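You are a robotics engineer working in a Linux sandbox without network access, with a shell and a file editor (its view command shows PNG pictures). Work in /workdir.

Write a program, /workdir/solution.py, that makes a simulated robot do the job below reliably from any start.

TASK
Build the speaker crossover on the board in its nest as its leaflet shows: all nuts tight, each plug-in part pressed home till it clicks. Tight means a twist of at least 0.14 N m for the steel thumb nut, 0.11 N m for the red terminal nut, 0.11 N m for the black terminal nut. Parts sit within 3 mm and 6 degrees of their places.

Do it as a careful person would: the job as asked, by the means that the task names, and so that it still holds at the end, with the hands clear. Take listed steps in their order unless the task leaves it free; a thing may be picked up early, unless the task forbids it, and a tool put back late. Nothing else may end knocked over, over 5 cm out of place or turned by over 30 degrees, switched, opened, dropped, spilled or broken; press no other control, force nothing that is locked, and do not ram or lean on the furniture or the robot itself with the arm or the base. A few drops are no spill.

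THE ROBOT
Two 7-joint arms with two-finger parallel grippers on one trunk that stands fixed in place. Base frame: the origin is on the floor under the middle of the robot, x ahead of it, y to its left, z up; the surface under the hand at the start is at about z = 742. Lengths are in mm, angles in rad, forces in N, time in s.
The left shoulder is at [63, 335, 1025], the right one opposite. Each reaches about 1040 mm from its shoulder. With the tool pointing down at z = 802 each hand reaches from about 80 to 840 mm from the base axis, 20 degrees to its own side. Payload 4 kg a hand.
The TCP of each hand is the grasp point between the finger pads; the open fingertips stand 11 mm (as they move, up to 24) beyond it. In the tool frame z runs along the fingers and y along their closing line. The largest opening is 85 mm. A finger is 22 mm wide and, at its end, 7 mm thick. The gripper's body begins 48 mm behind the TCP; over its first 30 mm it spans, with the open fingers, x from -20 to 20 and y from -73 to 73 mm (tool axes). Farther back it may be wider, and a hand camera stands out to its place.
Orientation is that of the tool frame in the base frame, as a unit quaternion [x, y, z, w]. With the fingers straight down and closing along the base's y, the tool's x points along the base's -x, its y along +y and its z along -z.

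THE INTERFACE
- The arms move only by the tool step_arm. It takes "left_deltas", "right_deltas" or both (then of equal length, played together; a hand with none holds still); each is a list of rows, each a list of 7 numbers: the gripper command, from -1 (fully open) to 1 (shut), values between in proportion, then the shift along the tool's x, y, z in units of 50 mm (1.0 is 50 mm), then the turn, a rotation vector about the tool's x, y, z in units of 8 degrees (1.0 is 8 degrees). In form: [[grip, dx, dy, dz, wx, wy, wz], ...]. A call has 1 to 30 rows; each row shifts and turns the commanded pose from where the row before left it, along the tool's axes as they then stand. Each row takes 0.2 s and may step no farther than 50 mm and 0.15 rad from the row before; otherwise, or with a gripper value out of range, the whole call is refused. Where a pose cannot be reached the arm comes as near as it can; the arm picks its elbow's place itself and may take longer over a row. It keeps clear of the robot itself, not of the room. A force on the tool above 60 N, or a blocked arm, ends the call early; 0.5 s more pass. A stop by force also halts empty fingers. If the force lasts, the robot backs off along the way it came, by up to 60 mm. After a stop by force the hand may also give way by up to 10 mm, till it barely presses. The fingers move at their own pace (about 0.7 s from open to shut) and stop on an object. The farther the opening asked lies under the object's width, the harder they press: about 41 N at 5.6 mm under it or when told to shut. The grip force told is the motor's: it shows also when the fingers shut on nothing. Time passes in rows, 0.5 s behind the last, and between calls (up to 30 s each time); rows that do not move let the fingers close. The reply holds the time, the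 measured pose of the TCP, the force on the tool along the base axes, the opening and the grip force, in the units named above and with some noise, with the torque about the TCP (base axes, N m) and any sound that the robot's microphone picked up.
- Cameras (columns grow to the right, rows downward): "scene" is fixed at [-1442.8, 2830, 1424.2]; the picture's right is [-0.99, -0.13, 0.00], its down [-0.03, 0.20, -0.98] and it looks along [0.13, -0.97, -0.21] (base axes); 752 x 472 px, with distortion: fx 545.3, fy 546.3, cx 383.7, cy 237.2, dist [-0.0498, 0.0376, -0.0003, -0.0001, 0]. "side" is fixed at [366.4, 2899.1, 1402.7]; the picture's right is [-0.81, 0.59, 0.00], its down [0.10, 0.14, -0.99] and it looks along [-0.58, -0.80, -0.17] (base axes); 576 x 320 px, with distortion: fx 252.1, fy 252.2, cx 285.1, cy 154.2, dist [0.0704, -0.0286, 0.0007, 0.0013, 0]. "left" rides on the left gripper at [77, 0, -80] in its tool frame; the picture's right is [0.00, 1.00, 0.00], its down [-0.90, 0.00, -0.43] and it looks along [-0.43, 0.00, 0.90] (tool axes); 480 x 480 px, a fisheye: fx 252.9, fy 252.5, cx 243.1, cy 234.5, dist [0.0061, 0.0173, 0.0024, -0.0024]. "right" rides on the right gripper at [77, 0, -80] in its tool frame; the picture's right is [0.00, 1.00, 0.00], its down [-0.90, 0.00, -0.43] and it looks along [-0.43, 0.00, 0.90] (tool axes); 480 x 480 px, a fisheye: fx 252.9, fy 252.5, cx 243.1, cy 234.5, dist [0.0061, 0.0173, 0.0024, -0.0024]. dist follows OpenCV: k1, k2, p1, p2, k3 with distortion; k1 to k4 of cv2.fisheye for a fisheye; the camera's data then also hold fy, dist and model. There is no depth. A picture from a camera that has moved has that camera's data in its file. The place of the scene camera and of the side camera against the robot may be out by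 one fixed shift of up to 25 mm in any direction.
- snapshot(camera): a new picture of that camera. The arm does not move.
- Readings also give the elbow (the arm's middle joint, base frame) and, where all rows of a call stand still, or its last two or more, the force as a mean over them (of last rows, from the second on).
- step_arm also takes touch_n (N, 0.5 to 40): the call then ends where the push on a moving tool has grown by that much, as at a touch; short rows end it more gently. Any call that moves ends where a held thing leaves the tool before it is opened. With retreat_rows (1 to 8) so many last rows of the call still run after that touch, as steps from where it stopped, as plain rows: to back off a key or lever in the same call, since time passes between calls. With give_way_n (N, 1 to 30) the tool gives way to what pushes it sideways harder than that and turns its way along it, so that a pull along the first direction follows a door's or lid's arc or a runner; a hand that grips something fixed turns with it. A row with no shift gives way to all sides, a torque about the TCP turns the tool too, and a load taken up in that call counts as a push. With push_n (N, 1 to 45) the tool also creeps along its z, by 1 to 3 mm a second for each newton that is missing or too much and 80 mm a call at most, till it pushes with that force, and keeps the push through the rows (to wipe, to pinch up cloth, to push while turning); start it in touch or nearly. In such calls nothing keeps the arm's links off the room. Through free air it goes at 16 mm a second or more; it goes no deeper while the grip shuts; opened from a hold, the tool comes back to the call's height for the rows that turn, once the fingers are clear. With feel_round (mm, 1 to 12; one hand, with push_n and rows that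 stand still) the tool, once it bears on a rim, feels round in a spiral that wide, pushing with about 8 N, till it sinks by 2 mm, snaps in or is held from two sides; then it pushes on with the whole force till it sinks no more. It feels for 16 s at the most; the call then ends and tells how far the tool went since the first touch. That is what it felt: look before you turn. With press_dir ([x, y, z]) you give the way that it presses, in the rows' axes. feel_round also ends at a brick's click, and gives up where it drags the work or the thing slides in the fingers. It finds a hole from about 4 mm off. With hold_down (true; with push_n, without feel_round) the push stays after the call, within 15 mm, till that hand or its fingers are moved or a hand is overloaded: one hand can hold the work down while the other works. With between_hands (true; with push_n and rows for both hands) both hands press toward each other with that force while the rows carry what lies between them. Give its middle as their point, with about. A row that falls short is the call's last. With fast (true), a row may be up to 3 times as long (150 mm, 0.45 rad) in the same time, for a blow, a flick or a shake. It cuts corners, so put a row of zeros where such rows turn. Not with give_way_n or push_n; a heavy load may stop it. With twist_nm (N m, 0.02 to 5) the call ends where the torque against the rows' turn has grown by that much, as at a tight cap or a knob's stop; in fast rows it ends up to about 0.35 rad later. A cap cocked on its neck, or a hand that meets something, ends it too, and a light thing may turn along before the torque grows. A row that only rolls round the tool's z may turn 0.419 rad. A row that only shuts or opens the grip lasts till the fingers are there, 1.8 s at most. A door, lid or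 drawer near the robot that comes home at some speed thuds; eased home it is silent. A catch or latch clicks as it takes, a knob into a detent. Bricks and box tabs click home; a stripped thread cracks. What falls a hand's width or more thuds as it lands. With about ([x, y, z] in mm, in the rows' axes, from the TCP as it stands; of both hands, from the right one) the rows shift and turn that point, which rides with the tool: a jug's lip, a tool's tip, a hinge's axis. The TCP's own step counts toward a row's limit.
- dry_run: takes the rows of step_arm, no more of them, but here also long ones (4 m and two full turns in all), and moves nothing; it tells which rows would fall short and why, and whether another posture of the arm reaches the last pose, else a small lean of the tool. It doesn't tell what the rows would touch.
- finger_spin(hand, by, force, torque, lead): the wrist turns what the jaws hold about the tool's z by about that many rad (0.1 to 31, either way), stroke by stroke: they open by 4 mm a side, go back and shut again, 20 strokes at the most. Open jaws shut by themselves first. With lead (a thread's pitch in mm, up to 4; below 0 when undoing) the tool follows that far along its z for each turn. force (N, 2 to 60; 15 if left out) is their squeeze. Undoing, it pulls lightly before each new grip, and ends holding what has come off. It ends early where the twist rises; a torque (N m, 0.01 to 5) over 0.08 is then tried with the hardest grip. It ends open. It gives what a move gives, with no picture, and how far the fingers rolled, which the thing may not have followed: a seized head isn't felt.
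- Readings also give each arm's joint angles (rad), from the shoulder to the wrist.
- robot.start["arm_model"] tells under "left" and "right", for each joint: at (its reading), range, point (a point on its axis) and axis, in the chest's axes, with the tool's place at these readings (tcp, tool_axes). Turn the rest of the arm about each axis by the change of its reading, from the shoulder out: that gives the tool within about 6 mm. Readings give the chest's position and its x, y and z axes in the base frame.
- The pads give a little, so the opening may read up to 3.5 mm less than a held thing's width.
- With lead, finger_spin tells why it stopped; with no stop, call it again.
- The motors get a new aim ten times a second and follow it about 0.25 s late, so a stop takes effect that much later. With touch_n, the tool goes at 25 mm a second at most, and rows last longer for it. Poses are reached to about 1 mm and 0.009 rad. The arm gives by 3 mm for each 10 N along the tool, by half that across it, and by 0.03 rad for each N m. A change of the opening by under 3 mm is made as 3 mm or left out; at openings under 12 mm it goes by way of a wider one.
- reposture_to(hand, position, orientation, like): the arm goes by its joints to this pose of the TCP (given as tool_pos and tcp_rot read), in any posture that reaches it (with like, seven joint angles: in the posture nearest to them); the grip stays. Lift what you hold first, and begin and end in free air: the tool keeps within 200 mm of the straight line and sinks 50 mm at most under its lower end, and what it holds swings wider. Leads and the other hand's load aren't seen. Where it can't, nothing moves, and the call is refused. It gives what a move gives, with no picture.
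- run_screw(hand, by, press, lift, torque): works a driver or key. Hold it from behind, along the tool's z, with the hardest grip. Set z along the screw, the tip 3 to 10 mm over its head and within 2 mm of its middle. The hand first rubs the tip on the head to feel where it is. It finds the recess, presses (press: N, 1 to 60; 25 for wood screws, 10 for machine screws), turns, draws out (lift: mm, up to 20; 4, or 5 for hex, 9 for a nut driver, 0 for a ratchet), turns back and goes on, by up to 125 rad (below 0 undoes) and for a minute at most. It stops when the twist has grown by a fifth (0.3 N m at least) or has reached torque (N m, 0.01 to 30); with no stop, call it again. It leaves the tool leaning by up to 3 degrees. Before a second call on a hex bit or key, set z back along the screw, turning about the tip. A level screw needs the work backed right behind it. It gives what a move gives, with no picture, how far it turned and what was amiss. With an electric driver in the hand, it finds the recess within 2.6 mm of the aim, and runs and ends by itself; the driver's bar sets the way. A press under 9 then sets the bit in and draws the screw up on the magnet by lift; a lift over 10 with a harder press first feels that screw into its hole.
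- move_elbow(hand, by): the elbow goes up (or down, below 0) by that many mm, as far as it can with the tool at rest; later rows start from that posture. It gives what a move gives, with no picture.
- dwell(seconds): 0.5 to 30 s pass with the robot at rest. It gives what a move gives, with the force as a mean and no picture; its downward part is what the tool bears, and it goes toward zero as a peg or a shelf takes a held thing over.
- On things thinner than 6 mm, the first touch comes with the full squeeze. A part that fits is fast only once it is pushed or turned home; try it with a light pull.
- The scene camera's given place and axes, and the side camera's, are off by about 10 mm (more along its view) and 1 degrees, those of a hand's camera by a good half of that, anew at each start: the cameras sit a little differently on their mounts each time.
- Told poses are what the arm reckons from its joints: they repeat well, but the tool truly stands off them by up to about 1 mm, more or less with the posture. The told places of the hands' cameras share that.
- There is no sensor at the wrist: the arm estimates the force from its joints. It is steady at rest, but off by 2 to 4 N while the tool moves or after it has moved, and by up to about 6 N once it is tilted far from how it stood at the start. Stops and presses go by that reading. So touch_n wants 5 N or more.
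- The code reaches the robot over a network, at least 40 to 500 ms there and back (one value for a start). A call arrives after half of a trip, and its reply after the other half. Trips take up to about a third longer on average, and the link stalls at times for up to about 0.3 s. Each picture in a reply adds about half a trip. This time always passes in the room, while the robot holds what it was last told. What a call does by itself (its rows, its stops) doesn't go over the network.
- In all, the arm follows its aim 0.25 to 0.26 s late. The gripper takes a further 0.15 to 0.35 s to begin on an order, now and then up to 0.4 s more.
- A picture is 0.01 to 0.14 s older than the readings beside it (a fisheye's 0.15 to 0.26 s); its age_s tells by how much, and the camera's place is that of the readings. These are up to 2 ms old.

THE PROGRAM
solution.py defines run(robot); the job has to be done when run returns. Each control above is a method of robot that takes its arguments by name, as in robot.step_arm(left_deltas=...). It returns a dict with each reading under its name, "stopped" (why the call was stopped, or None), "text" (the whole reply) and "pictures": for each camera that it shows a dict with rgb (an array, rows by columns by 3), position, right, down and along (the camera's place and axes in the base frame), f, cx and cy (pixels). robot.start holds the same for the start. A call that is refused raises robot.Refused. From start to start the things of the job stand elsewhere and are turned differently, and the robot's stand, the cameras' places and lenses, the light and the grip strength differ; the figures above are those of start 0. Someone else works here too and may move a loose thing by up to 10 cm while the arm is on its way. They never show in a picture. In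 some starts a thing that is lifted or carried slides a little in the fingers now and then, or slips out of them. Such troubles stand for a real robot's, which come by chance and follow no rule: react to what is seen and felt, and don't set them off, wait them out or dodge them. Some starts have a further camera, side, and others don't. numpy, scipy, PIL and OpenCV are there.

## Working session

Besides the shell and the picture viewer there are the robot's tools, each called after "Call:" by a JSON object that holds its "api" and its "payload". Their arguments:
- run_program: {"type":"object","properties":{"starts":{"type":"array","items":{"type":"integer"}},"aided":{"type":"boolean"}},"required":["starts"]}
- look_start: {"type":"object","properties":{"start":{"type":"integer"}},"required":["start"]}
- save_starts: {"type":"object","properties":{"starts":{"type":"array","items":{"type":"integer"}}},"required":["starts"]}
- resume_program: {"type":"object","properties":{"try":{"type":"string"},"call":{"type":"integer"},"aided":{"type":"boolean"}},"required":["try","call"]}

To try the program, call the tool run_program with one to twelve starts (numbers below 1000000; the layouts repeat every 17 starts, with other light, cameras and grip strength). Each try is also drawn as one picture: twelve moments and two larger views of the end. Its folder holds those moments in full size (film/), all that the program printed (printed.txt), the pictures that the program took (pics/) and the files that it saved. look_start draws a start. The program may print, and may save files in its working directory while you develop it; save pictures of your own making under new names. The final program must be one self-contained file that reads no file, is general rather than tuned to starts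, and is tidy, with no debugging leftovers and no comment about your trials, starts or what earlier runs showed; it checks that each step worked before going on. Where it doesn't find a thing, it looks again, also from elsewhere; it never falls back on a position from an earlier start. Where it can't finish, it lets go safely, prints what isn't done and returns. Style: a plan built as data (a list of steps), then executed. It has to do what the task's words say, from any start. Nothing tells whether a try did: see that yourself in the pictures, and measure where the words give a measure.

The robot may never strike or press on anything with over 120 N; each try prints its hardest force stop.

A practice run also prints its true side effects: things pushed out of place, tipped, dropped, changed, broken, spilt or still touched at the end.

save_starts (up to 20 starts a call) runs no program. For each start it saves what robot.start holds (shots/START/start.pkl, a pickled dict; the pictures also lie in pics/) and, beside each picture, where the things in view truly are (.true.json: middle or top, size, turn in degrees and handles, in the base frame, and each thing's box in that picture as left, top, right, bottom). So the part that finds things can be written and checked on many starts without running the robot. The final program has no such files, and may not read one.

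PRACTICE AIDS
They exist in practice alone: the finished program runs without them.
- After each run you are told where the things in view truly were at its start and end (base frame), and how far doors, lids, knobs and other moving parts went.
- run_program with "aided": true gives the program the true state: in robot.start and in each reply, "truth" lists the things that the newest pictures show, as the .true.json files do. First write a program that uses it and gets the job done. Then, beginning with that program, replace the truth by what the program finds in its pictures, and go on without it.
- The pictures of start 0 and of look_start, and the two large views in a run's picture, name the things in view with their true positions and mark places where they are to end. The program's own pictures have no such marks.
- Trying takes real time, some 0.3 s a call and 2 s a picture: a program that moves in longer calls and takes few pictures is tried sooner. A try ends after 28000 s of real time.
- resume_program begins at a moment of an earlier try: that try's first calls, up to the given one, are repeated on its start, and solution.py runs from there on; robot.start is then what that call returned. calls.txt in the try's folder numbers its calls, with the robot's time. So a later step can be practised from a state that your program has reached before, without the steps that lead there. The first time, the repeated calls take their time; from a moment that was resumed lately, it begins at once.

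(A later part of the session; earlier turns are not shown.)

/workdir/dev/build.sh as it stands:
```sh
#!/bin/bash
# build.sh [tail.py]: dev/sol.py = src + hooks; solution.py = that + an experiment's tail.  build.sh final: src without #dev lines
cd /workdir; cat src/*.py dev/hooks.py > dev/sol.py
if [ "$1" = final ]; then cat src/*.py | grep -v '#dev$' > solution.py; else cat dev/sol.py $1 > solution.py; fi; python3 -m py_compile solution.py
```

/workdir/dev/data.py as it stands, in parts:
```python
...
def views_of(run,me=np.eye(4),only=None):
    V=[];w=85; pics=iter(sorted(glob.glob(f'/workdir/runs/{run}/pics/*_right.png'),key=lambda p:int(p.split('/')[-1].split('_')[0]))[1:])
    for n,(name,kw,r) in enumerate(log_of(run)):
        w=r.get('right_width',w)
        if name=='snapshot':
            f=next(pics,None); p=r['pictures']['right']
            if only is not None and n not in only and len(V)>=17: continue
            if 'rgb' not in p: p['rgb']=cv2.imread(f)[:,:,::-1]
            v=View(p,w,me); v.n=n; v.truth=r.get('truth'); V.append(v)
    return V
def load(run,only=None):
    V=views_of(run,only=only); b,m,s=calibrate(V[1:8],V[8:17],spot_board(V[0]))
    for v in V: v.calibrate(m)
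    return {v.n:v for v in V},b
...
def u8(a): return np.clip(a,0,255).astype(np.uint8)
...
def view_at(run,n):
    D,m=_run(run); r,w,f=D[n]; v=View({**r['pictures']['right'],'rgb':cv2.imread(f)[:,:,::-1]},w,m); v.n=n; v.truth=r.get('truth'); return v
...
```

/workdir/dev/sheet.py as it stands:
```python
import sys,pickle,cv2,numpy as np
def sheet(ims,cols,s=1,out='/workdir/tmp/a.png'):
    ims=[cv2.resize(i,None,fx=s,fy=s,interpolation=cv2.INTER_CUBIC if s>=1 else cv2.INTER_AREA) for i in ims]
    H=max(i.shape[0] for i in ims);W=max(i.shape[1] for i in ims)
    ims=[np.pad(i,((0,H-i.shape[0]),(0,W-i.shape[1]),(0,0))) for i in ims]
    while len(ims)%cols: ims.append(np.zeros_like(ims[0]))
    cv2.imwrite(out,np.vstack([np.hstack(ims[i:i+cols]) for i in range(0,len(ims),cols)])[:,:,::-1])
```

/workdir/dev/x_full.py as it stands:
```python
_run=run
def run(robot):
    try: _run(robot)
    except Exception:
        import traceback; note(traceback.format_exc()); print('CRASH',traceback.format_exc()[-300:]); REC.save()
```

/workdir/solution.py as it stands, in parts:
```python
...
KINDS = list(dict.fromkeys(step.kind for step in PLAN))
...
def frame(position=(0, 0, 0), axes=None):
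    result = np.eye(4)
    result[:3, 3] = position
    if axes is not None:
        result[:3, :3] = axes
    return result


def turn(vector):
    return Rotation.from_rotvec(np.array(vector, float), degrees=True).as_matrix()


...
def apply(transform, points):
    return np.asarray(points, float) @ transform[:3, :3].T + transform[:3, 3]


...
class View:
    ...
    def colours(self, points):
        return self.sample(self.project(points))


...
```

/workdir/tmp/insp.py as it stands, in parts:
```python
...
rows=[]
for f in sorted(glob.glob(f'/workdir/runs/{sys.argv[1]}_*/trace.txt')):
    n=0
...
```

Call:
{"api": "run_program", "payload": {"starts": [546,547,548,549,550,551,552,553,554,555,556,557]}}

```text
start 546: the program ran to its end; ended at 3299 s after 1338 calls; force stops 0; side effects: none; picture: runs/014_start546/film.png
truly, at the start (base frame, mm): large copper coil middle [720.0, -294.0, 755.0], turned 162.0 degrees; white clamp disc middle [478.0, -170.0, 746.0], turned -52.0 degrees; medium copper coil middle [544.0, -103.0, 753.0], turned -99.0 degrees; white clamp disc middle [666.0, -198.0, 746.0], turned 173.0 degrees; small copper coil middle [436.0, -470.0, 750.0], turned 140.0 degrees; white clamp disc middle [664.0, -91.0, 746.0], turned 86.0 degrees; red terminal nut middle [734.0, -624.0, 751.0], turned 11.0 degrees; black terminal nut middle [360.0, -455.0, 749.0], turned -14.0 degrees; steel thumb nut middle [367.0, -323.0, 747.0], turned -125.0 degrees; steel thumb nut middle [380.0, -211.0, 747.0], turned -1.0 degrees; steel thumb nut middle [622.0, -208.0, 749.0], turned 170.0 degrees; red capacitor middle [656.0, -779.0, 753.0], turned 82.0 degrees; yellow capacitor middle [543.0, -620.0, 751.0], turned -69.0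 degrees; blue capacitor middle [603.0, -673.0, 749.0], turned -161.0 degrees; blue capacitor middle [352.0, -568.0, 747.0], turned -30.0 degrees; white resistor middle [496.0, -748.0, 748.0], turned -119.0 degrees
truly, at the end (base frame, mm): large copper coil middle [617.0, -350.0, 773.0], turned 165.0 degrees; white clamp disc middle [617.0, -514.0, 782.0], turned -46.0 degrees; medium copper coil middle [618.0, -434.0, 771.0], turned -175.0 degrees; white clamp disc middle [617.0, -349.0, 790.0], turned 177.0 degrees; small copper coil middle [617.0, -514.0, 769.0], turned 142.0 degrees; white clamp disc middle [617.0, -435.0, 786.0], turned 91.0 degrees; red terminal nut middle [507.0, -322.0, 781.0], turned 14.0 degrees; black terminal nut middle [507.0, -362.0, 781.0], turned -14.0 degrees; steel thumb nut middle [617.0, -514.0, 793.0], turned -131.0 degrees; steel thumb nut middle [617.0, -349.0, 801.0], turned 3.0 degrees; steel thumb nut middle [617.0, -434.0, 797.0], turned 154.0 degrees; red capacitor middle [555.0, -342.0, 775.0], turned -90.0 degrees; yellow capacitor middle [555.0, -406.0, 773.0], turned -90.0 degrees; blue capacitor middle [555.0, -526.0, 771.0], turned -90.0 degrees; blue capacitor middle [555.0, -468.0, 771.0], turned -90.0 degrees; white resistor middle [507.0, -432.0, 777.0], turned -90.0 degrees
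All parts are on.

start 547: the program ran to its end; ended at 2871 s after 1268 calls; force stops 0; side effects: none; picture: runs/014_start547/film.png
truly, at the start (base frame, mm): large copper coil middle [706.0, -148.0, 755.0], turned 158.0 degrees; white clamp disc middle [332.0, -120.0, 744.0], turned -88.0 degrees; medium copper coil middle [344.0, -441.0, 751.0], turned -162.0 degrees; white clamp disc middle [730.0, -332.0, 746.0], turned 15.0 degrees; small copper coil middle [416.0, -415.0, 749.0], turned 41.0 degrees; white clamp disc middle [496.0, -179.0, 746.0], turned 156.0 degrees; red terminal nut middle [457.0, -815.0, 749.0], turned -170.0 degrees; black terminal nut middle [538.0, -789.0, 751.0], turned -135.0 degrees; steel thumb nut middle [695.0, -257.0, 749.0], turned 140.0 degrees; steel thumb nut middle [729.0, -401.0, 749.0], turned 172.0 degrees; steel thumb nut middle [748.0, -462.0, 749.0], turned 160.0 degrees; red capacitor middle [361.0, -575.0, 751.0], turned -5.0 degrees; yellow capacitor middle [715.0, -695.0, 751.0], turned -53.0 degrees; blue capacitor middle [630.0, -831.0, 747.0], turned 77.0 degrees; blue capacitor middle [659.0, -619.0, 749.0], turned -47.0 degrees; white resistor middle [596.0, -681.0, 748.0], turned 1.0 degrees
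truly, at the end (base frame, mm): large copper coil middle [616.0, -350.0, 773.0], turned 154.0 degrees; white clamp disc middle [617.0, -350.0, 790.0], turned -83.0 degrees; medium copper coil middle [617.0, -435.0, 771.0], turned -167.0 degrees; white clamp disc middle [616.0, -515.0, 782.0], turned 11.0 degrees; small copper coil middle [617.0, -516.0, 769.0], turned 36.0 degrees; white clamp disc middle [616.0, -435.0, 786.0], turned 151.0 degrees; red terminal nut middle [507.0, -323.0, 781.0], turned -172.0 degrees; black terminal nut middle [507.0, -363.0, 781.0], turned -129.0 degrees; steel thumb nut middle [617.0, -515.0, 793.0], turned 126.0 degrees; steel thumb nut middle [617.0, -435.0, 797.0], turned 162.0 degrees; steel thumb nut middle [617.0, -350.0, 801.0], turned 5.0 degrees; red capacitor middle [555.0, -343.0, 775.0], turned -90.0 degrees; yellow capacitor middle [555.0, -407.0, 773.0], turned -90.0 degrees; blue capacitor middle [555.0, -469.0, 771.0], turned -90.0 degrees; blue capacitor middle [555.0, -527.0, 771.0], turned -90.0 degrees; white resistor middle [507.0, -433.0, 777.0], turned -90.0 degrees
All parts are on.

start 548: the program ran to its end; ended at 2584 s after 1148 calls; force stops 0; side effects: none; picture: runs/014_start548/film.png
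truly, at the start (base frame, mm): large copper coil middle [400.0, -441.0, 753.0], turned -126.0 degrees; white clamp disc middle [738.0, -142.0, 746.0], turned -66.0 degrees; medium copper coil middle [267.0, -155.0, 751.0], turned 5.0 degrees; white clamp disc middle [382.0, -127.0, 744.0], turned -32.0 degrees; small copper coil middle [536.0, -208.0, 751.0], turned -27.0 degrees; white clamp disc middle [798.0, -160.0, 746.0], turned -177.0 degrees; red terminal nut middle [409.0, -236.0, 749.0], turned 107.0 degrees; black terminal nut middle [432.0, -516.0, 749.0], turned -35.0 degrees; steel thumb nut middle [710.0, -325.0, 749.0], turned 168.0 degrees; steel thumb nut middle [842.0, -171.0, 749.0], turned -122.0 degrees; steel thumb nut middle [596.0, -259.0, 749.0], turned -88.0 degrees; red capacitor middle [568.0, -602.0, 753.0], turned -176.0 degrees; yellow capacitor middle [320.0, -772.0, 749.0], turned -105.0 degrees; blue capacitor middle [611.0, -653.0, 749.0], turned -7.0 degrees; blue capacitor middle [711.0, -590.0, 749.0], turned -39.0 degrees; white resistor middle [472.0, -814.0, 746.0], turned 95.0 degrees
truly, at the end (base frame, mm): large copper coil middle [616.0, -350.0, 773.0], turned -125.0 degrees; white clamp disc middle [617.0, -435.0, 786.0], turned -71.0 degrees; medium copper coil middle [616.0, -435.0, 771.0], turned 9.0 degrees; white clamp disc middle [616.0, -350.0, 790.0], turned -29.0 degrees; small copper coil middle [617.0, -515.0, 769.0], turned -29.0 degrees; white clamp disc middle [616.0, -515.0, 782.0], turned -178.0 degrees; red terminal nut middle [506.0, -323.0, 781.0], turned 106.0 degrees; black terminal nut middle [506.0, -363.0, 781.0], turned -31.0 degrees; steel thumb nut middle [616.0, -515.0, 793.0],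 turned 156.0 degrees; steel thumb nut middle [616.0, -350.0, 801.0], turned -130.0 degrees; steel thumb nut middle [616.0, -435.0, 797.0], turned -51.0 degrees; red capacitor middle [554.0, -343.0, 775.0], turned -90.0 degrees; yellow capacitor middle [554.0, -407.0, 773.0], turned -90.0 degrees; blue capacitor middle [554.0, -469.0, 771.0], turned -90.0 degrees; blue capacitor middle [554.0, -527.0, 771.0], turned -90.0 degrees; white resistor middle [506.0, -400.0, 777.0], turned -90.0 degrees
All parts are on.

start 549: the program ran to its end; ended at 3020 s after 1174 calls; force stops 0; side effects: none; picture: runs/014_start549/film.png
truly, at the start (base frame, mm): large copper coil middle [298.0, -370.0, 753.0], turned -97.0 degrees; white clamp disc middle [863.0, -237.0, 746.0], turned -36.0 degrees; medium copper coil middle [421.0, -456.0, 751.0], turned 38.0 degrees; small copper coil middle [712.0, -382.0, 751.0], turned 162.0 degrees; white clamp disc middle [591.0, -168.0, 746.0], turned -158.0 degrees; red terminal nut middle [436.0, -709.0, 749.0], turned -108.0 degrees; black terminal nut middle [514.0, -814.0, 751.0], turned -87.0 degrees; steel thumb nut middle [426.0, -223.0, 747.0], turned -122.0 degrees; steel thumb nut middle [681.0, -266.0, 749.0], turned -153.0 degrees; steel thumb nut middle [779.0, -224.0, 749.0], turned 14.0 degrees; red capacitor middle [350.0, -470.0, 751.0], turned 95.0 degrees; yellow capacitor middle [356.0, -641.0, 749.0], turned 22.0 degrees; blue capacitor middle [708.0, -537.0, 749.0], turned 127.0 degrees; blue capacitor middle [590.0, -809.0, 749.0], turned 134.0 degrees; white resistor middle [598.0, -705.0, 748.0], turned -52.0 degrees; white resistor middle [284.0, -793.0, 746.0], turned 112.0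 degrees
truly, at the end (base frame, mm): large copper coil middle [617.0, -400.0, 773.0], turned -98.0 degrees; white clamp disc middle [617.0, -400.0, 790.0], turned -35.0 degrees; medium copper coil middle [616.0, -484.0, 771.0], turned 33.0 degrees; white clamp disc middle [616.0, -565.0, 782.0], turned 111.0 degrees; small copper coil middle [617.0, -565.0, 769.0], turned 178.0 degrees; white clamp disc middle [617.0, -485.0, 786.0], turned -153.0 degrees; red terminal nut middle [506.0, -373.0, 781.0], turned -101.0 degrees; black terminal nut middle [506.0, -413.0, 781.0], turned -86.0 degrees; steel thumb nut middle [616.0, -485.0, 797.0], turned -128.0 degrees; steel thumb nut middle [616.0, -565.0, 793.0], turned -164.0 degrees; steel thumb nut middle [616.0, -400.0, 801.0], turned 3.0 degrees; red capacitor middle [555.0, -393.0, 776.0], turned -90.0 degrees; yellow capacitor middle [554.0, -457.0, 773.0], turned -90.0 degrees; blue capacitor middle [554.0, -577.0, 771.0], turned -90.0 degrees; blue capacitor middle [554.0, -519.0, 771.0], turned -90.0 degrees; white resistor middle [506.0, -483.0, 777.0], turned -90.0 degrees
All parts are on.

start 550: the program ran to its end; ended at 2690 s after 1161 calls; force stops 0; side effects: none; picture: runs/014_start550/film.png
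truly, at the start (base frame, mm): large copper coil middle [342.0, -279.0, 753.0], turned 133.0 degrees; white clamp disc middle [551.0, -247.0, 746.0], turned 37.0 degrees; medium copper coil middle [375.0, -450.0, 751.0], turned 134.0 degrees; white clamp disc middle [709.0, -424.0, 746.0], turned -144.0 degrees; small copper coil middle [451.0, -265.0, 751.0], turned 121.0 degrees; white clamp disc middle [608.0, -244.0, 746.0], turned 155.0 degrees; red terminal nut middle [717.0, -512.0, 751.0], turned 148.0 degrees; black terminal nut middle [537.0, -622.0, 751.0], turned -73.0 degrees; steel thumb nut middle [653.0, -146.0, 749.0], turned 152.0 degrees; steel thumb nut middle [815.0, -163.0, 749.0], turned 174.0 degrees; steel thumb nut middle [489.0, -205.0, 749.0], turned 26.0 degrees; red capacitor middle [563.0, -844.0, 751.0], turned -128.0 degrees; yellow capacitor middle [396.0, -526.0, 749.0], turned -154.0 degrees; blue capacitor middle [327.0, -548.0, 747.0], turned 82.0 degrees; blue capacitor middle [388.0, -632.0, 747.0], turned 130.0 degrees; white resistor middle [646.0, -632.0, 748.0], turned 69.0 degrees
truly, at the end (base frame, mm): large copper coil middle [617.0, -349.0, 773.0], turned 130.0 degrees; white clamp disc middle [617.0, -435.0, 786.0], turned 41.0 degrees; medium copper coil middle [617.0, -434.0, 771.0], turned 138.0 degrees; white clamp disc middle [616.0, -350.0, 790.0], turned -173.0 degrees; small copper coil middle [617.0, -514.0, 769.0], turned 117.0 degrees; white clamp disc middle [616.0, -514.0, 782.0], turned 150.0 degrees; red terminal nut middle [507.0, -322.0, 781.0], turned -175.0 degrees; black terminal nut middle [507.0, -362.0, 781.0], turned -67.0 degrees; steel thumb nut middle [616.0, -515.0, 793.0], turned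 145.0 degrees; steel thumb nut middle [617.0, -350.0, 801.0], turned 157.0 degrees; steel thumb nut middle [616.0, -435.0, 797.0], turned 19.0 degrees; red capacitor middle [555.0, -342.0, 775.0], turned -90.0 degrees; yellow capacitor middle [554.0, -406.0, 773.0], turned -90.0 degrees; blue capacitor middle [554.0, -526.0, 771.0], turned -90.0 degrees; blue capacitor middle [554.0, -468.0, 771.0], turned -90.0 degrees; white resistor middle [506.0, -399.0, 777.0], turned -90.0 degrees
All parts are on.

start 551: the program ran to its end; ended at 3000 s after 1345 calls; force stops 0; side effects: none; picture: runs/014_start551/film.png
truly, at the start (base frame, mm): large copper coil middle [415.0, -440.0, 753.0], turned 167.0 degrees; white clamp disc middle [466.0, -195.0, 744.0], turned -93.0 degrees; medium copper coil middle [602.0, -265.0, 753.0], turned 35.0 degrees; white clamp disc middle [409.0, -278.0, 744.0], turned -27.0 degrees; small copper coil middle [701.0, -254.0, 751.0], turned 128.0 degrees; white clamp disc middle [773.0, -443.0, 746.0], turned -27.0 degrees; red terminal nut middle [543.0, -843.0, 751.0], turned 36.0 degrees; black terminal nut middle [815.0, -741.0, 751.0], turned -1.0 degrees; steel thumb nut middle [792.0, -335.0, 749.0], turned 117.0 degrees; steel thumb nut middle [745.0, -158.0, 749.0], turned 24.0 degrees; steel thumb nut middle [521.0, -286.0, 749.0], turned 114.0 degrees; red capacitor middle [652.0, -858.0, 752.0], turned 165.0 degrees; yellow capacitor middle [437.0, -726.0, 749.0], turned 147.0 degrees; blue capacitor middle [518.0, -737.0, 749.0], turned 34.0 degrees; blue capacitor middle [519.0, -674.0, 749.0], turned -100.0 degrees; white resistor middle [375.0, -560.0, 746.0], turned 9.0 degrees
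truly, at the end (base frame, mm): large copper coil middle [666.0, -399.0, 773.0], turned -173.0 degrees; white clamp disc middle [667.0, -400.0, 790.0], turned -96.0 degrees; medium copper coil middle [667.0, -484.0, 771.0], turned 29.0 degrees; white clamp disc middle [667.0, -486.0, 786.0], turned -25.0 degrees; small copper coil middle [667.0, -565.0, 769.0], turned 132.0 degrees; white clamp disc middle [667.0, -565.0, 782.0], turned 143.0 degrees; red terminal nut middle [556.0, -373.0, 781.0], turned 37.0 degrees; black terminal nut middle [556.0, -413.0, 781.0], turned 2.0 degrees; steel thumb nut middle [667.0, -565.0, 793.0], turned 116.0 degrees; steel thumb nut middle [666.0, -400.0, 801.0], turned 25.0 degrees; steel thumb nut middle [667.0, -485.0, 797.0], turned 108.0 degrees; red capacitor middle [604.0, -393.0, 775.0], turned -90.0 degrees; yellow capacitor middle [605.0, -457.0, 773.0], turned -90.0 degrees; blue capacitor middle [605.0, -519.0, 771.0], turned -90.0 degrees; blue capacitor middle [605.0, -577.0, 771.0], turned -90.0 degrees; white resistor middle [557.0, -450.0, 777.0], turned -90.0 degrees
All parts are on.

start 552: the program ran to its end; ended at 2760 s after 1109 calls; force stops 0; side effects: none; picture: runs/014_start552/film.png
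truly, at the start (base frame, mm): large copper coil middle [383.0, -297.0, 753.0], turned 70.0 degrees; white clamp disc middle [476.0, -267.0, 746.0], turned -111.0 degrees; medium copper coil middle [820.0, -192.0, 753.0], turned 152.0 degrees; white clamp disc middle [673.0, -232.0, 746.0], turned 15.0 degrees; small copper coil middle [712.0, -364.0, 751.0], turned -88.0 degrees; white clamp disc middle [693.0, -123.0, 746.0], turned -173.0 degrees; red terminal nut middle [423.0, -453.0, 749.0], turned 67.0 degrees; black terminal nut middle [490.0, -705.0, 751.0], turned 78.0 degrees; steel thumb nut middle [360.0, -102.0, 747.0], turned 124.0 degrees; steel thumb nut middle [438.0, -131.0, 747.0], turned 124.0 degrees; steel thumb nut middle [533.0, -230.0, 749.0], turned 106.0 degrees; red capacitor middle [733.0, -604.0, 753.0], turned -30.0 degrees; yellow capacitor middle [720.0, -664.0, 751.0], turned -36.0 degrees; blue capacitor middle [585.0, -732.0, 749.0], turned -41.0 degrees; blue capacitor middle [662.0, -770.0, 749.0], turned 163.0 degrees; white resistor middle [400.0, -709.0, 746.0], turned 37.0 degrees
truly, at the end (base frame, mm): large copper coil middle [617.0, -349.0, 773.0], turned 75.0 degrees; white clamp disc middle [616.0, -434.0, 786.0], turned -118.0 degrees; medium copper coil middle [617.0, -434.0, 771.0], turned 148.0 degrees; white clamp disc middle [617.0, -514.0, 782.0], turned 20.0 degrees; small copper coil middle [617.0, -515.0, 769.0], turned -85.0 degrees; white clamp disc middle [617.0, -349.0, 790.0], turned -168.0 degrees; red terminal nut middle [507.0, -323.0, 781.0], turned 75.0 degrees; black terminal nut middle [507.0, -363.0, 781.0], turned 76.0 degrees; steel thumb nut middle [617.0, -515.0, 793.0], turned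 112.0 degrees; steel thumb nut middle [617.0, -350.0, 801.0], turned 115.0 degrees; steel thumb nut middle [617.0, -435.0, 797.0], turned 93.0 degrees; red capacitor middle [555.0, -343.0, 775.0], turned -90.0 degrees; yellow capacitor middle [555.0, -407.0, 773.0], turned -90.0 degrees; blue capacitor middle [555.0, -527.0, 771.0], turned -90.0 degrees; blue capacitor middle [555.0, -469.0, 771.0], turned -90.0 degrees; white resistor middle [507.0, -400.0, 777.0], turned -90.0 degrees
All parts are on.

start 553: the program ran to its end; ended at 3512 s after 1547 calls; force stops 0; side effects: none; picture: runs/014_start553/film.png
truly, at the start (base frame, mm): large copper coil middle [704.0, -188.0, 755.0], turned -104.0 degrees; white clamp disc middle [541.0, -141.0, 746.0], turned -83.0 degrees; medium copper coil middle [368.0, -473.0, 751.0], turned -134.0 degrees; white clamp disc middle [343.0, -108.0, 744.0], turned 27.0 degrees; small copper coil middle [723.0, -523.0, 751.0], turned -87.0 degrees; white clamp disc middle [391.0, -166.0, 744.0], turned -145.0 degrees; red terminal nut middle [397.0, -237.0, 749.0], turned -112.0 degrees; black terminal nut middle [733.0, -580.0, 751.0], turned 136.0 degrees; steel thumb nut middle [838.0, -158.0, 749.0], turned 71.0 degrees; steel thumb nut middle [459.0, -244.0, 749.0], turned 155.0 degrees; steel thumb nut middle [777.0, -182.0, 749.0], turned 37.0 degrees; red capacitor middle [388.0, -645.0, 751.0], turned 110.0 degrees; yellow capacitor middle [690.0, -765.0, 751.0], turned 34.0 degrees; blue capacitor middle [631.0, -708.0, 749.0], turned -27.0 degrees; blue capacitor middle [620.0, -758.0, 749.0], turned 8.0 degrees; white resistor middle [727.0, -639.0, 748.0], turned 45.0 degrees
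truly, at the end (base frame, mm): large copper coil middle [617.0, -349.0, 773.0], turned -110.0 degrees; white clamp disc middle [616.0, -351.0, 790.0], turned -88.0 degrees; medium copper coil middle [617.0, -434.0, 771.0], turned -138.0 degrees; white clamp disc middle [617.0, -434.0, 786.0], turned 23.0 degrees; small copper coil middle [616.0, -514.0, 769.0], turned -86.0 degrees; white clamp disc middle [616.0, -514.0, 782.0], turned -149.0 degrees; red terminal nut middle [507.0, -323.0, 781.0], turned -105.0 degrees; black terminal nut middle [507.0, -363.0, 781.0], turned 139.0 degrees; steel thumb nut middle [617.0, -350.0, 801.0], turned 60.0 degrees; steel thumb nut middle [616.0, -435.0, 797.0], turned 150.0 degrees; steel thumb nut middle [616.0, -515.0, 793.0], turned 109.0 degrees; red capacitor middle [555.0, -343.0, 775.0], turned -90.0 degrees; yellow capacitor middle [554.0, -407.0, 773.0], turned -90.0 degrees; blue capacitor middle [554.0, -469.0, 771.0], turned -90.0 degrees; blue capacitor middle [554.0, -527.0, 771.0], turned -90.0 degrees; white resistor middle [506.0, -400.0, 777.0], turned -90.0 degrees
All parts are on.

start 554: the program ran to its end; ended at 3168 s after 1336 calls; force stops 0; side effects: none; picture: runs/014_start554/film.png
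truly, at the start (base frame, mm): large copper coil middle [726.0, -423.0, 755.0], turned 36.0 degrees; white clamp disc middle [429.0, -393.0, 744.0], turned 43.0 degrees; medium copper coil middle [680.0, -164.0, 753.0], turned -36.0 degrees; white clamp disc middle [374.0, -326.0, 744.0], turned 82.0 degrees; small copper coil middle [546.0, -114.0, 751.0], turned -1.0 degrees; white clamp disc middle [687.0, -89.0, 746.0], turned -104.0 degrees; red terminal nut middle [729.0, -767.0, 751.0], turned -39.0 degrees; black terminal nut middle [744.0, -581.0, 751.0], turned 37.0 degrees; steel thumb nut middle [518.0, -253.0, 749.0], turned -111.0 degrees; steel thumb nut middle [749.0, -326.0, 749.0], turned 156.0 degrees; steel thumb nut middle [344.0, -444.0, 747.0], turned -65.0 degrees; red capacitor middle [563.0, -667.0, 753.0], turned -57.0 degrees; yellow capacitor middle [683.0, -849.0, 749.0], turned -176.0 degrees; blue capacitor middle [395.0, -521.0, 747.0], turned -71.0 degrees; blue capacitor middle [457.0, -801.0, 749.0], turned 168.0 degrees; white resistor middle [529.0, -732.0, 748.0], turned -137.0 degrees
truly, at the end (base frame, mm): large copper coil middle [616.0, -350.0, 773.0], turned 31.0 degrees; white clamp disc middle [617.0, -434.0, 786.0], turned 38.0 degrees; medium copper coil middle [617.0, -435.0, 771.0], turned -32.0 degrees; white clamp disc middle [618.0, -515.0, 782.0], turned 79.0 degrees; small copper coil middle [618.0, -515.0, 769.0], turned -5.0 degrees; white clamp disc middle [617.0, -349.0, 790.0], turned -108.0 degrees; red terminal nut middle [507.0, -323.0, 781.0], turned -33.0 degrees; black terminal nut middle [507.0, -363.0, 781.0], turned 39.0 degrees; steel thumb nut middle [617.0, -435.0, 797.0], turned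 -118.0 degrees; steel thumb nut middle [617.0, -350.0, 801.0], turned -170.0 degrees; steel thumb nut middle [617.0, -515.0, 793.0], turned -74.0 degrees; red capacitor middle [555.0, -343.0, 775.0], turned -90.0 degrees; yellow capacitor middle [555.0, -407.0, 773.0], turned -90.0 degrees; blue capacitor middle [555.0, -527.0, 771.0], turned -91.0 degrees; blue capacitor middle [555.0, -469.0, 771.0], turned -90.0 degrees; white resistor middle [507.0, -433.0, 777.0], turned -90.0 degrees
All parts are on.

start 555: the program ran to its end; ended at 2957 s after 1151 calls; force stops 0; side effects: none; picture: runs/014_start555/film.png
truly, at the start (base frame, mm): large copper coil middle [517.0, -205.0, 755.0], turned 43.0 degrees; white clamp disc middle [411.0, -77.0, 744.0], turned 63.0 degrees; medium copper coil middle [671.0, -138.0, 753.0], turned -129.0 degrees; white clamp disc middle [701.0, -420.0, 746.0], turned 82.0 degrees; small copper coil middle [340.0, -209.0, 749.0], turned 171.0 degrees; white clamp disc middle [662.0, -257.0, 746.0], turned -150.0 degrees; red terminal nut middle [420.0, -405.0, 749.0], turned 9.0 degrees; black terminal nut middle [722.0, -493.0, 751.0], turned 107.0 degrees; steel thumb nut middle [741.0, -338.0, 749.0], turned 116.0 degrees; steel thumb nut middle [544.0, -126.0, 749.0], turned -4.0 degrees; steel thumb nut middle [437.0, -190.0, 747.0], turned 59.0 degrees; red capacitor middle [474.0, -788.0, 753.0], turned -86.0 degrees; yellow capacitor middle [423.0, -617.0, 749.0], turned -123.0 degrees; blue capacitor middle [552.0, -671.0, 749.0], turned -9.0 degrees; blue capacitor middle [669.0, -731.0, 749.0], turned 93.0 degrees; white resistor middle [422.0, -530.0, 746.0], turned -82.0 degrees
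truly, at the end (base frame, mm): large copper coil middle [617.0, -349.0, 773.0], turned 40.0 degrees; white clamp disc middle [617.0, -349.0, 790.0], turned 71.0 degrees; medium copper coil middle [617.0, -434.0, 771.0], turned -126.0 degrees; white clamp disc middle [616.0, -514.0, 782.0], turned 86.0 degrees; small copper coil middle [616.0, -514.0, 769.0], turned 167.0 degrees; white clamp disc middle [616.0, -434.0, 786.0], turned -174.0 degrees; red terminal nut middle [507.0, -323.0, 781.0], turned 7.0 degrees; black terminal nut middle [507.0, -363.0, 781.0], turned 81.0 degrees; steel thumb nut middle [617.0, -435.0, 797.0], turned 63.0 degrees; steel thumb nut middle [617.0, -350.0, 801.0], turned -16.0 degrees; steel thumb nut middle [617.0, -515.0, 793.0], turned 58.0 degrees; red capacitor middle [555.0, -343.0, 775.0], turned -90.0 degrees; yellow capacitor middle [555.0, -407.0, 773.0], turned -90.0 degrees; blue capacitor middle [555.0, -527.0, 771.0], turned -90.0 degrees; blue capacitor middle [555.0, -469.0, 771.0], turned -90.0 degrees; white resistor middle [507.0, -400.0, 777.0], turned -90.0 degrees
All parts are on.

start 556: the program ran to its end; ended at 2758 s after 1183 calls; force stops 0; side effects: none; picture: runs/014_start556/film.png
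truly, at the start (base frame, mm): large copper coil middle [345.0, -296.0, 753.0], turned 139.0 degrees; white clamp disc middle [740.0, -320.0, 746.0], turned -49.0 degrees; medium copper coil middle [443.0, -237.0, 753.0], turned 30.0 degrees; white clamp disc middle [730.0, -223.0, 746.0], turned 18.0 degrees; small copper coil middle [518.0, -307.0, 751.0], turned -77.0 degrees; white clamp disc middle [664.0, -265.0, 746.0], turned 134.0 degrees; red terminal nut middle [720.0, -390.0, 751.0], turned 14.0 degrees; black terminal nut middle [622.0, -754.0, 751.0], turned -120.0 degrees; steel thumb nut middle [420.0, -404.0, 747.0], turned 95.0 degrees; steel thumb nut middle [611.0, -226.0, 749.0], turned 18.0 degrees; steel thumb nut middle [593.0, -286.0, 749.0], turned 156.0 degrees; red capacitor middle [476.0, -849.0, 753.0], turned -26.0 degrees; yellow capacitor middle [454.0, -695.0, 751.0], turned 24.0 degrees; blue capacitor middle [607.0, -692.0, 749.0], turned 3.0 degrees; blue capacitor middle [384.0, -669.0, 747.0], turned -25.0 degrees; white resistor middle [609.0, -888.0, 746.0], turned -21.0 degrees
truly, at the end (base frame, mm): large copper coil middle [617.0, -401.0, 773.0], turned 142.0 degrees; white clamp disc middle [617.0, -565.0, 782.0], turned -59.0 degrees; medium copper coil middle [617.0, -486.0, 771.0], turned 27.0 degrees; white clamp disc middle [617.0, -401.0, 790.0], turned 13.0 degrees; small copper coil middle [617.0, -566.0, 769.0], turned -124.0 degrees; white clamp disc middle [617.0, -486.0, 786.0], turned 129.0 degrees; red terminal nut middle [507.0, -373.0, 781.0], turned 13.0 degrees; black terminal nut middle [507.0, -413.0, 781.0], turned -113.0 degrees; steel thumb nut middle [617.0, -565.0, 793.0], turned 98.0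 degrees; steel thumb nut middle [617.0, -485.0, 797.0], turned 8.0 degrees; steel thumb nut middle [617.0, -400.0, 801.0], turned 148.0 degrees; red capacitor middle [555.0, -393.0, 775.0], turned -90.0 degrees; yellow capacitor middle [555.0, -457.0, 773.0], turned -90.0 degrees; blue capacitor middle [555.0, -577.0, 771.0], turned -90.0 degrees; blue capacitor middle [555.0, -519.0, 771.0], turned -90.0 degrees; white resistor middle [507.0, -483.0, 777.0], turned -90.0 degrees
All parts are on.

start 557: the program ran to its end; ended at 2839 s after 1251 calls; force stops 0; side effects: none; picture: runs/014_start557/film.png
truly, at the start (base frame, mm): large copper coil middle [466.0, -248.0, 753.0], turned 62.0 degrees; white clamp disc middle [770.0, -162.0, 746.0], turned 93.0 degrees; medium copper coil middle [793.0, -227.0, 753.0], turned -152.0 degrees; white clamp disc middle [737.0, -435.0, 746.0], turned -27.0 degrees; small copper coil middle [429.0, -396.0, 749.0], turned 73.0 degrees; white clamp disc middle [613.0, -263.0, 746.0], turned -75.0 degrees; red terminal nut middle [492.0, -717.0, 749.0], turned 101.0 degrees; black terminal nut middle [505.0, -833.0, 751.0], turned -107.0 degrees; steel thumb nut middle [776.0, -544.0, 749.0], turned 135.0 degrees; steel thumb nut middle [554.0, -206.0, 749.0], turned -17.0 degrees; steel thumb nut middle [696.0, -252.0, 749.0], turned 12.0 degrees; red capacitor middle [461.0, -485.0, 751.0], turned -18.0 degrees; yellow capacitor middle [569.0, -669.0, 751.0], turned 20.0 degrees; blue capacitor middle [652.0, -817.0, 749.0], turned 107.0 degrees; blue capacitor middle [504.0, -658.0, 749.0], turned -83.0 degrees; white resistor middle [640.0, -689.0, 748.0], turned -31.0 degrees
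truly, at the end (base frame, mm): large copper coil middle [667.0, -399.0, 773.0], turned 59.0 degrees; white clamp disc middle [667.0, -399.0, 790.0], turned 92.0 degrees; medium copper coil middle [667.0, -484.0, 771.0], turned -157.0 degrees; white clamp disc middle [667.0, -564.0, 782.0], turned -37.0 degrees; small copper coil middle [667.0, -564.0, 769.0], turned 77.0 degrees; white clamp disc middle [667.0, -484.0, 786.0], turned -80.0 degrees; red terminal nut middle [557.0, -373.0, 781.0], turned 104.0 degrees; black terminal nut middle [557.0, -413.0, 781.0], turned -99.0 degrees; steel thumb nut middle [667.0, -564.0, 793.0], turned 130.0 degrees; steel thumb nut middle [667.0, -399.0, 801.0], turned -29.0 degrees; steel thumb nut middle [667.0, -484.0, 797.0], turned -2.0 degrees; red capacitor middle [605.0, -393.0, 775.0], turned -90.0 degrees; yellow capacitor middle [605.0, -457.0, 773.0], turned -90.0 degrees; blue capacitor middle [605.0, -577.0, 771.0], turned -90.0 degrees; blue capacitor middle [605.0, -519.0, 771.0], turned -90.0 degrees; white resistor middle [557.0, -483.0, 777.0], turned -90.0 degrees
All parts are on.
```

```bash
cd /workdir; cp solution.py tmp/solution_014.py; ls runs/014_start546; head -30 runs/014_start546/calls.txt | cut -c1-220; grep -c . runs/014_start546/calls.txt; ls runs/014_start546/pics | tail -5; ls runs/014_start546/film
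```

```text
calls.txt
film
film.png
pics
printed.txt
solution.py
1 4.0 s step_arm
2 5.8 s step_arm
3 7.1 s step_arm
4 7.4 s snapshot
5 13.0 s step_arm
6 15.8 s reposture_to
7 17.0 s step_arm
8 17.3 s snapshot
9 22.3 s reposture_to
10 23.5 s step_arm
11 23.8 s snapshot
12 27.6 s reposture_to
13 28.9 s step_arm
14 29.2 s snapshot
15 39.7 s reposture_to
16 40.9 s step_arm
17 41.2 s snapshot
18 44.9 s reposture_to
19 46.2 s step_arm
20 46.5 s snapshot
21 51.4 s reposture_to
22 52.6 s step_arm
23 53.0 s snapshot
24 56.8 s reposture_to
25 58.0 s step_arm
26 58.3 s snapshot
27 59.5 s step_arm
28 62.1 s reposture_to
29 63.3 s step_arm
30 63.6 s snapshot
1338
986_right.png
991_right.json
991_right.png
995_right.json
995_right.png
00_0s.png
01_45s.png
02_94s.png
03_150s.png
04_436s.png
05_720s.png
06_1101s.png
07_1557s.png
08_2021s.png
09_2362s.png
10_2911s.png
11_3299s.png
```

```bash
cd /workdir; cat > dev/ends.py <<'E'
import sys,glob,cv2,numpy as np
# ends.py NNN: the last hand picture of each try -> tmp/a.png ; the end view of the film -> tmp/b.png
A=[];B=[]
for r in sorted(glob.glob(f'/workdir/runs/{sys.argv[1]}_*')):
    p=sorted(glob.glob(r+'/pics/*_right.png'),key=lambda p:int(p.split('/')[-1].split('_')[0]))[-1]
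    im=cv2.imread(p)[:400,40:440].copy(); cv2.putText(im,r[-3:],(4,20),0,.7,(0,255,0),2); A.append(im)
    f=cv2.imread(r+'/film.png')[600:,760:1160].copy(); cv2.putText(f,r[-3:],(4,20),0,.7,(0,255,0),2); B.append(f)
for L,n in((A,'a'),(B,'b')):
    L+= [0*L[0]]*(-len(L)%4)
    cv2.imwrite(f'/workdir/tmp/{n}.png',np.vstack([np.hstack(L[i:i+4]) for i in range(0,len(L),4)]))
E
python3 dev/ends.py 014
```

```text
(no output)
```

View /workdir/tmp/a.png

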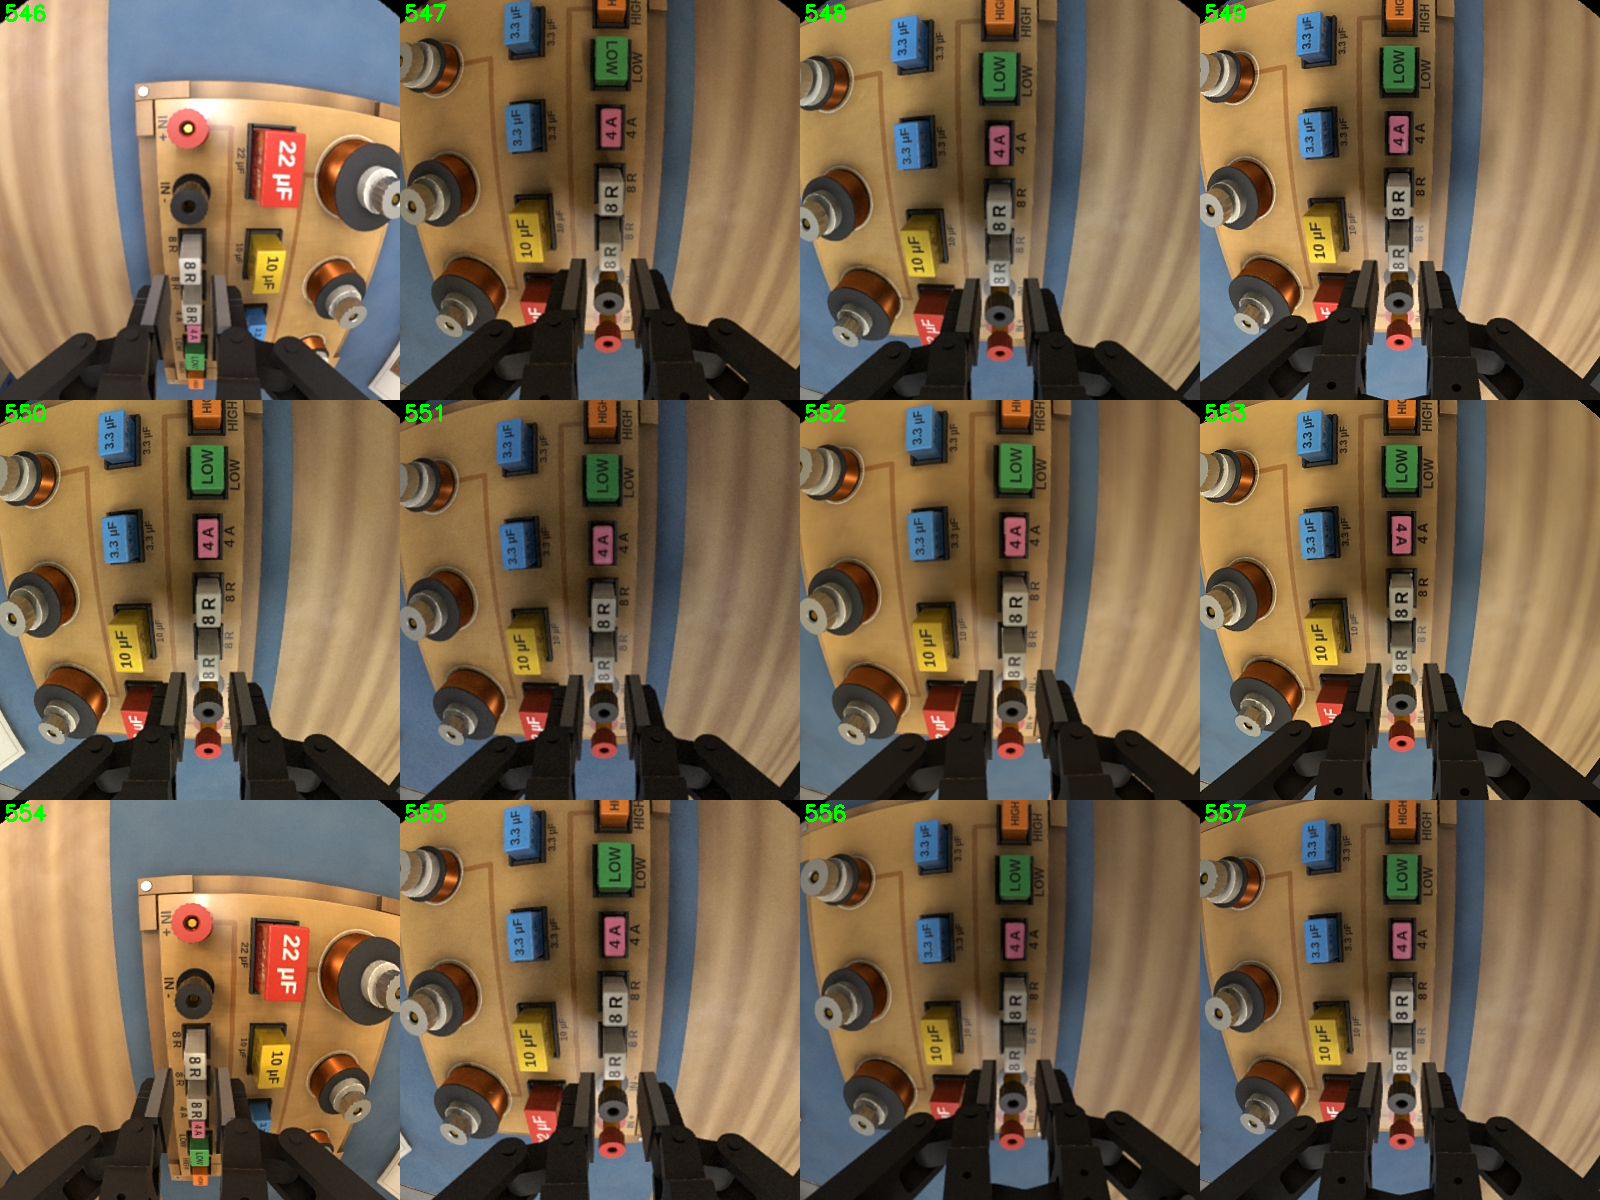

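View /workdir/tmp/b.png

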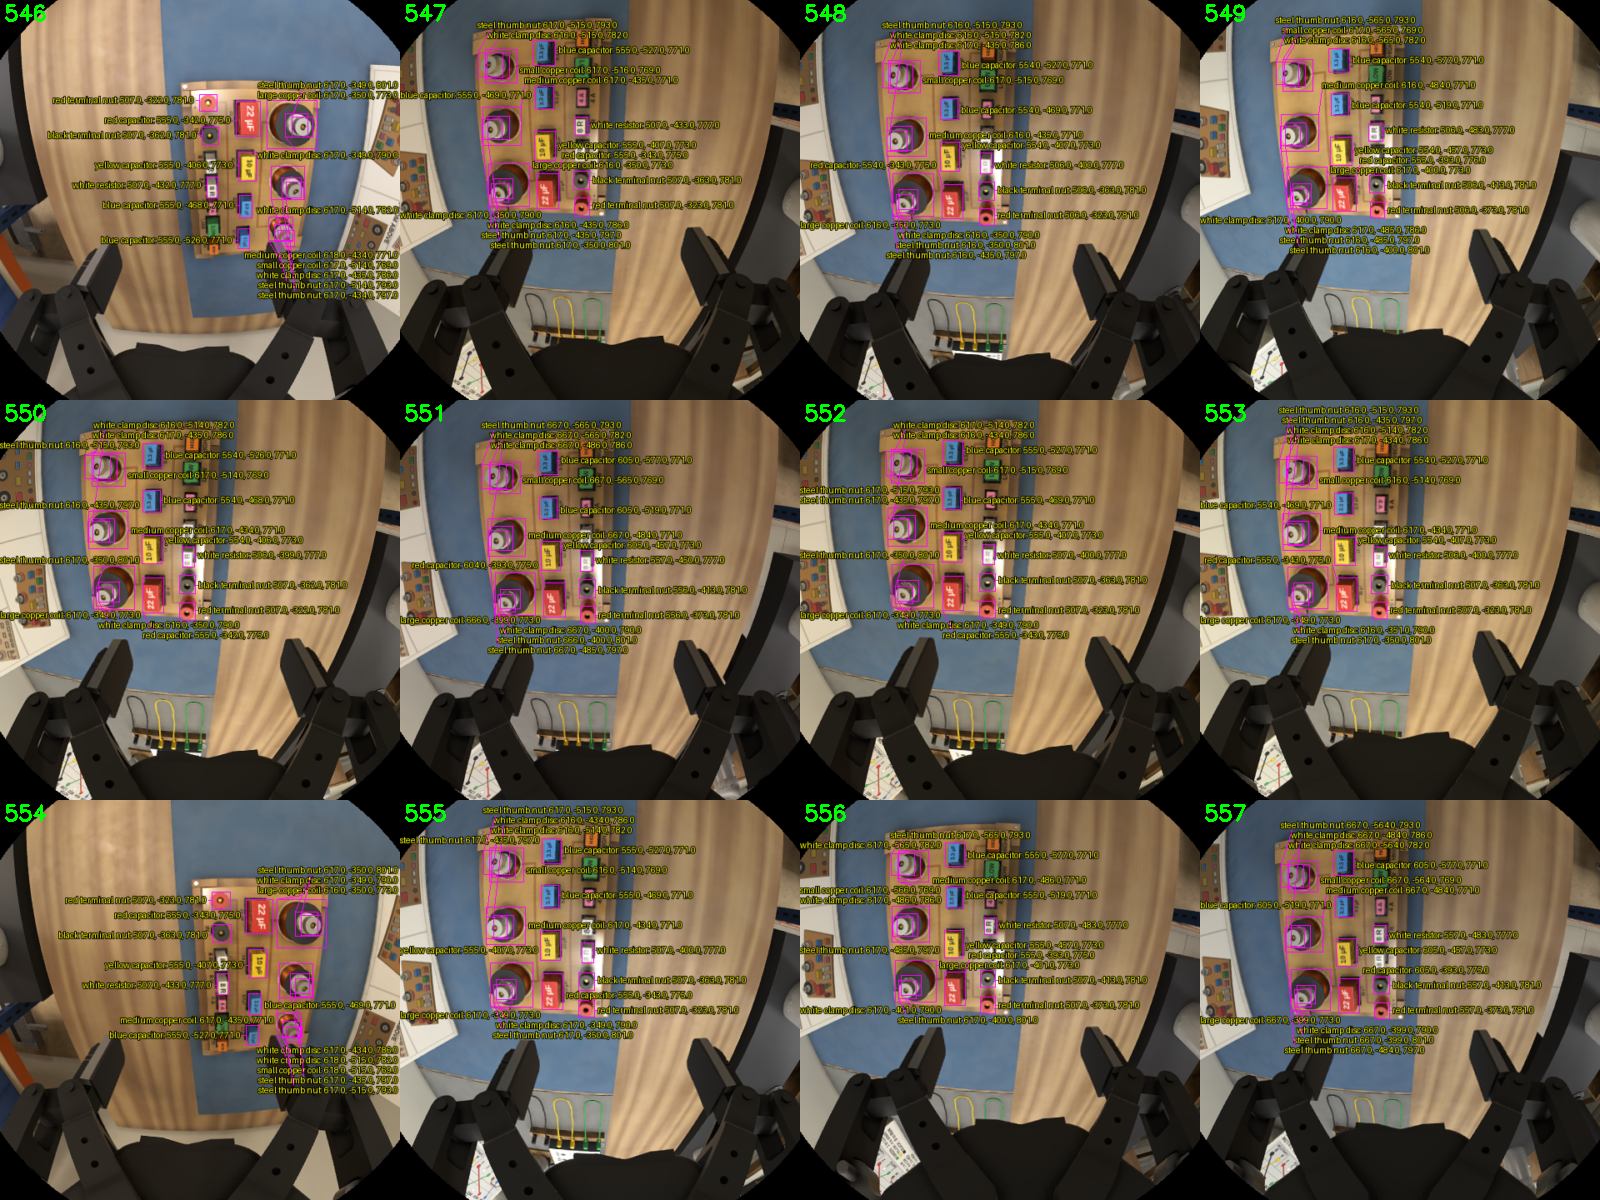

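```bash
cd /workdir; dev/build.sh dev/x_full.py; cp tmp/solution_014.py solution.py; cat > tmp/lab_data.py <<'E'
import sys;sys.path.insert(0,'/workdir/dev')
from data import *
import re
K={k.name:k for k in KINDS}; out=[]
for run in sorted(os.path.basename(p) for p in glob.glob('/workdir/runs/012_*')+glob.glob('/workdir/runs/013_*')):
    T=open(f'/workdir/runs/{run}/trace.txt').read().split('\n'); refound=False
    for i,l in enumerate(T):
        if 'STEP' in l: refound=False
        if 'inspected' in l: refound=True
        m=re.match(r'\s+see <(.*?) \[(.*?)\] top=\[(.*?)\] x=(-?\d+) .*?> ([\d.]+)',l)
        if not m or K[m[1]].round: continue
        top=np.array(m[3].split(),float)
        if top[2]<0.995 or float(m[5])<0.58: continue
        n=int(T[i-1].split()[0][1:]); 
        stage='close' if "'touch_n': 12" in T[i-3] else 'hover' if 'reposture' in T[i-3] else 'put'
        v=view_at(run,n); v.truth=None; v.rgb=v.rgb.astype(np.uint8)
        out.append((run,n,m[1],stage,refound,frame(np.array(m[2].split(),float),turn((0,0,float(m[4])))),v))
pickle.dump(out,open('/workdir/tmp/lab.pkl','wb')); import collections; print(collections.Counter((o[3],o[4]) for o in out))
E
timeout 560 python3 tmp/lab_data.py; cat > tmp/lab_show.py <<'E'
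import sys;sys.path.insert(0,'/workdir/dev')
from data import *
K={k.name:k for k in KINDS}; D=pickle.load(open('/workdir/tmp/lab.pkl','rb'))
rows=[]
for name in [k.name for k in KINDS if not k.round]:
    row=[]
    for stage in ('close','put','hover'):
        for run,n,nm,st,rf,fr,v in [d for d in D if d[2]==name and d[3]==stage and not d[4]][::5][:3 if stage!='close' else 4]:
            v.rgb=v.rgb.astype(np.float32); k=K[nm]; u,w=np.meshgrid(np.linspace(-1,1,150),np.linspace(1,-1,100))
            row.append(u8(v.colours(apply(fr,np.stack([u,w,1+0*u],-1)*k.half))))
    row+=[0*row[0]]*(10-len(row)); rows.append(np.hstack(row))
cv2.imwrite('/workdir/tmp/a.png',np.vstack(rows)[:,:,::-1])
E
python3 tmp/lab_show.py
```

```text
Counter({('hover', False): 140, ('close', False): 138, ('put', False): 133, ('hover', True): 78, ('close', True): 74, ('put', True): 56})
```

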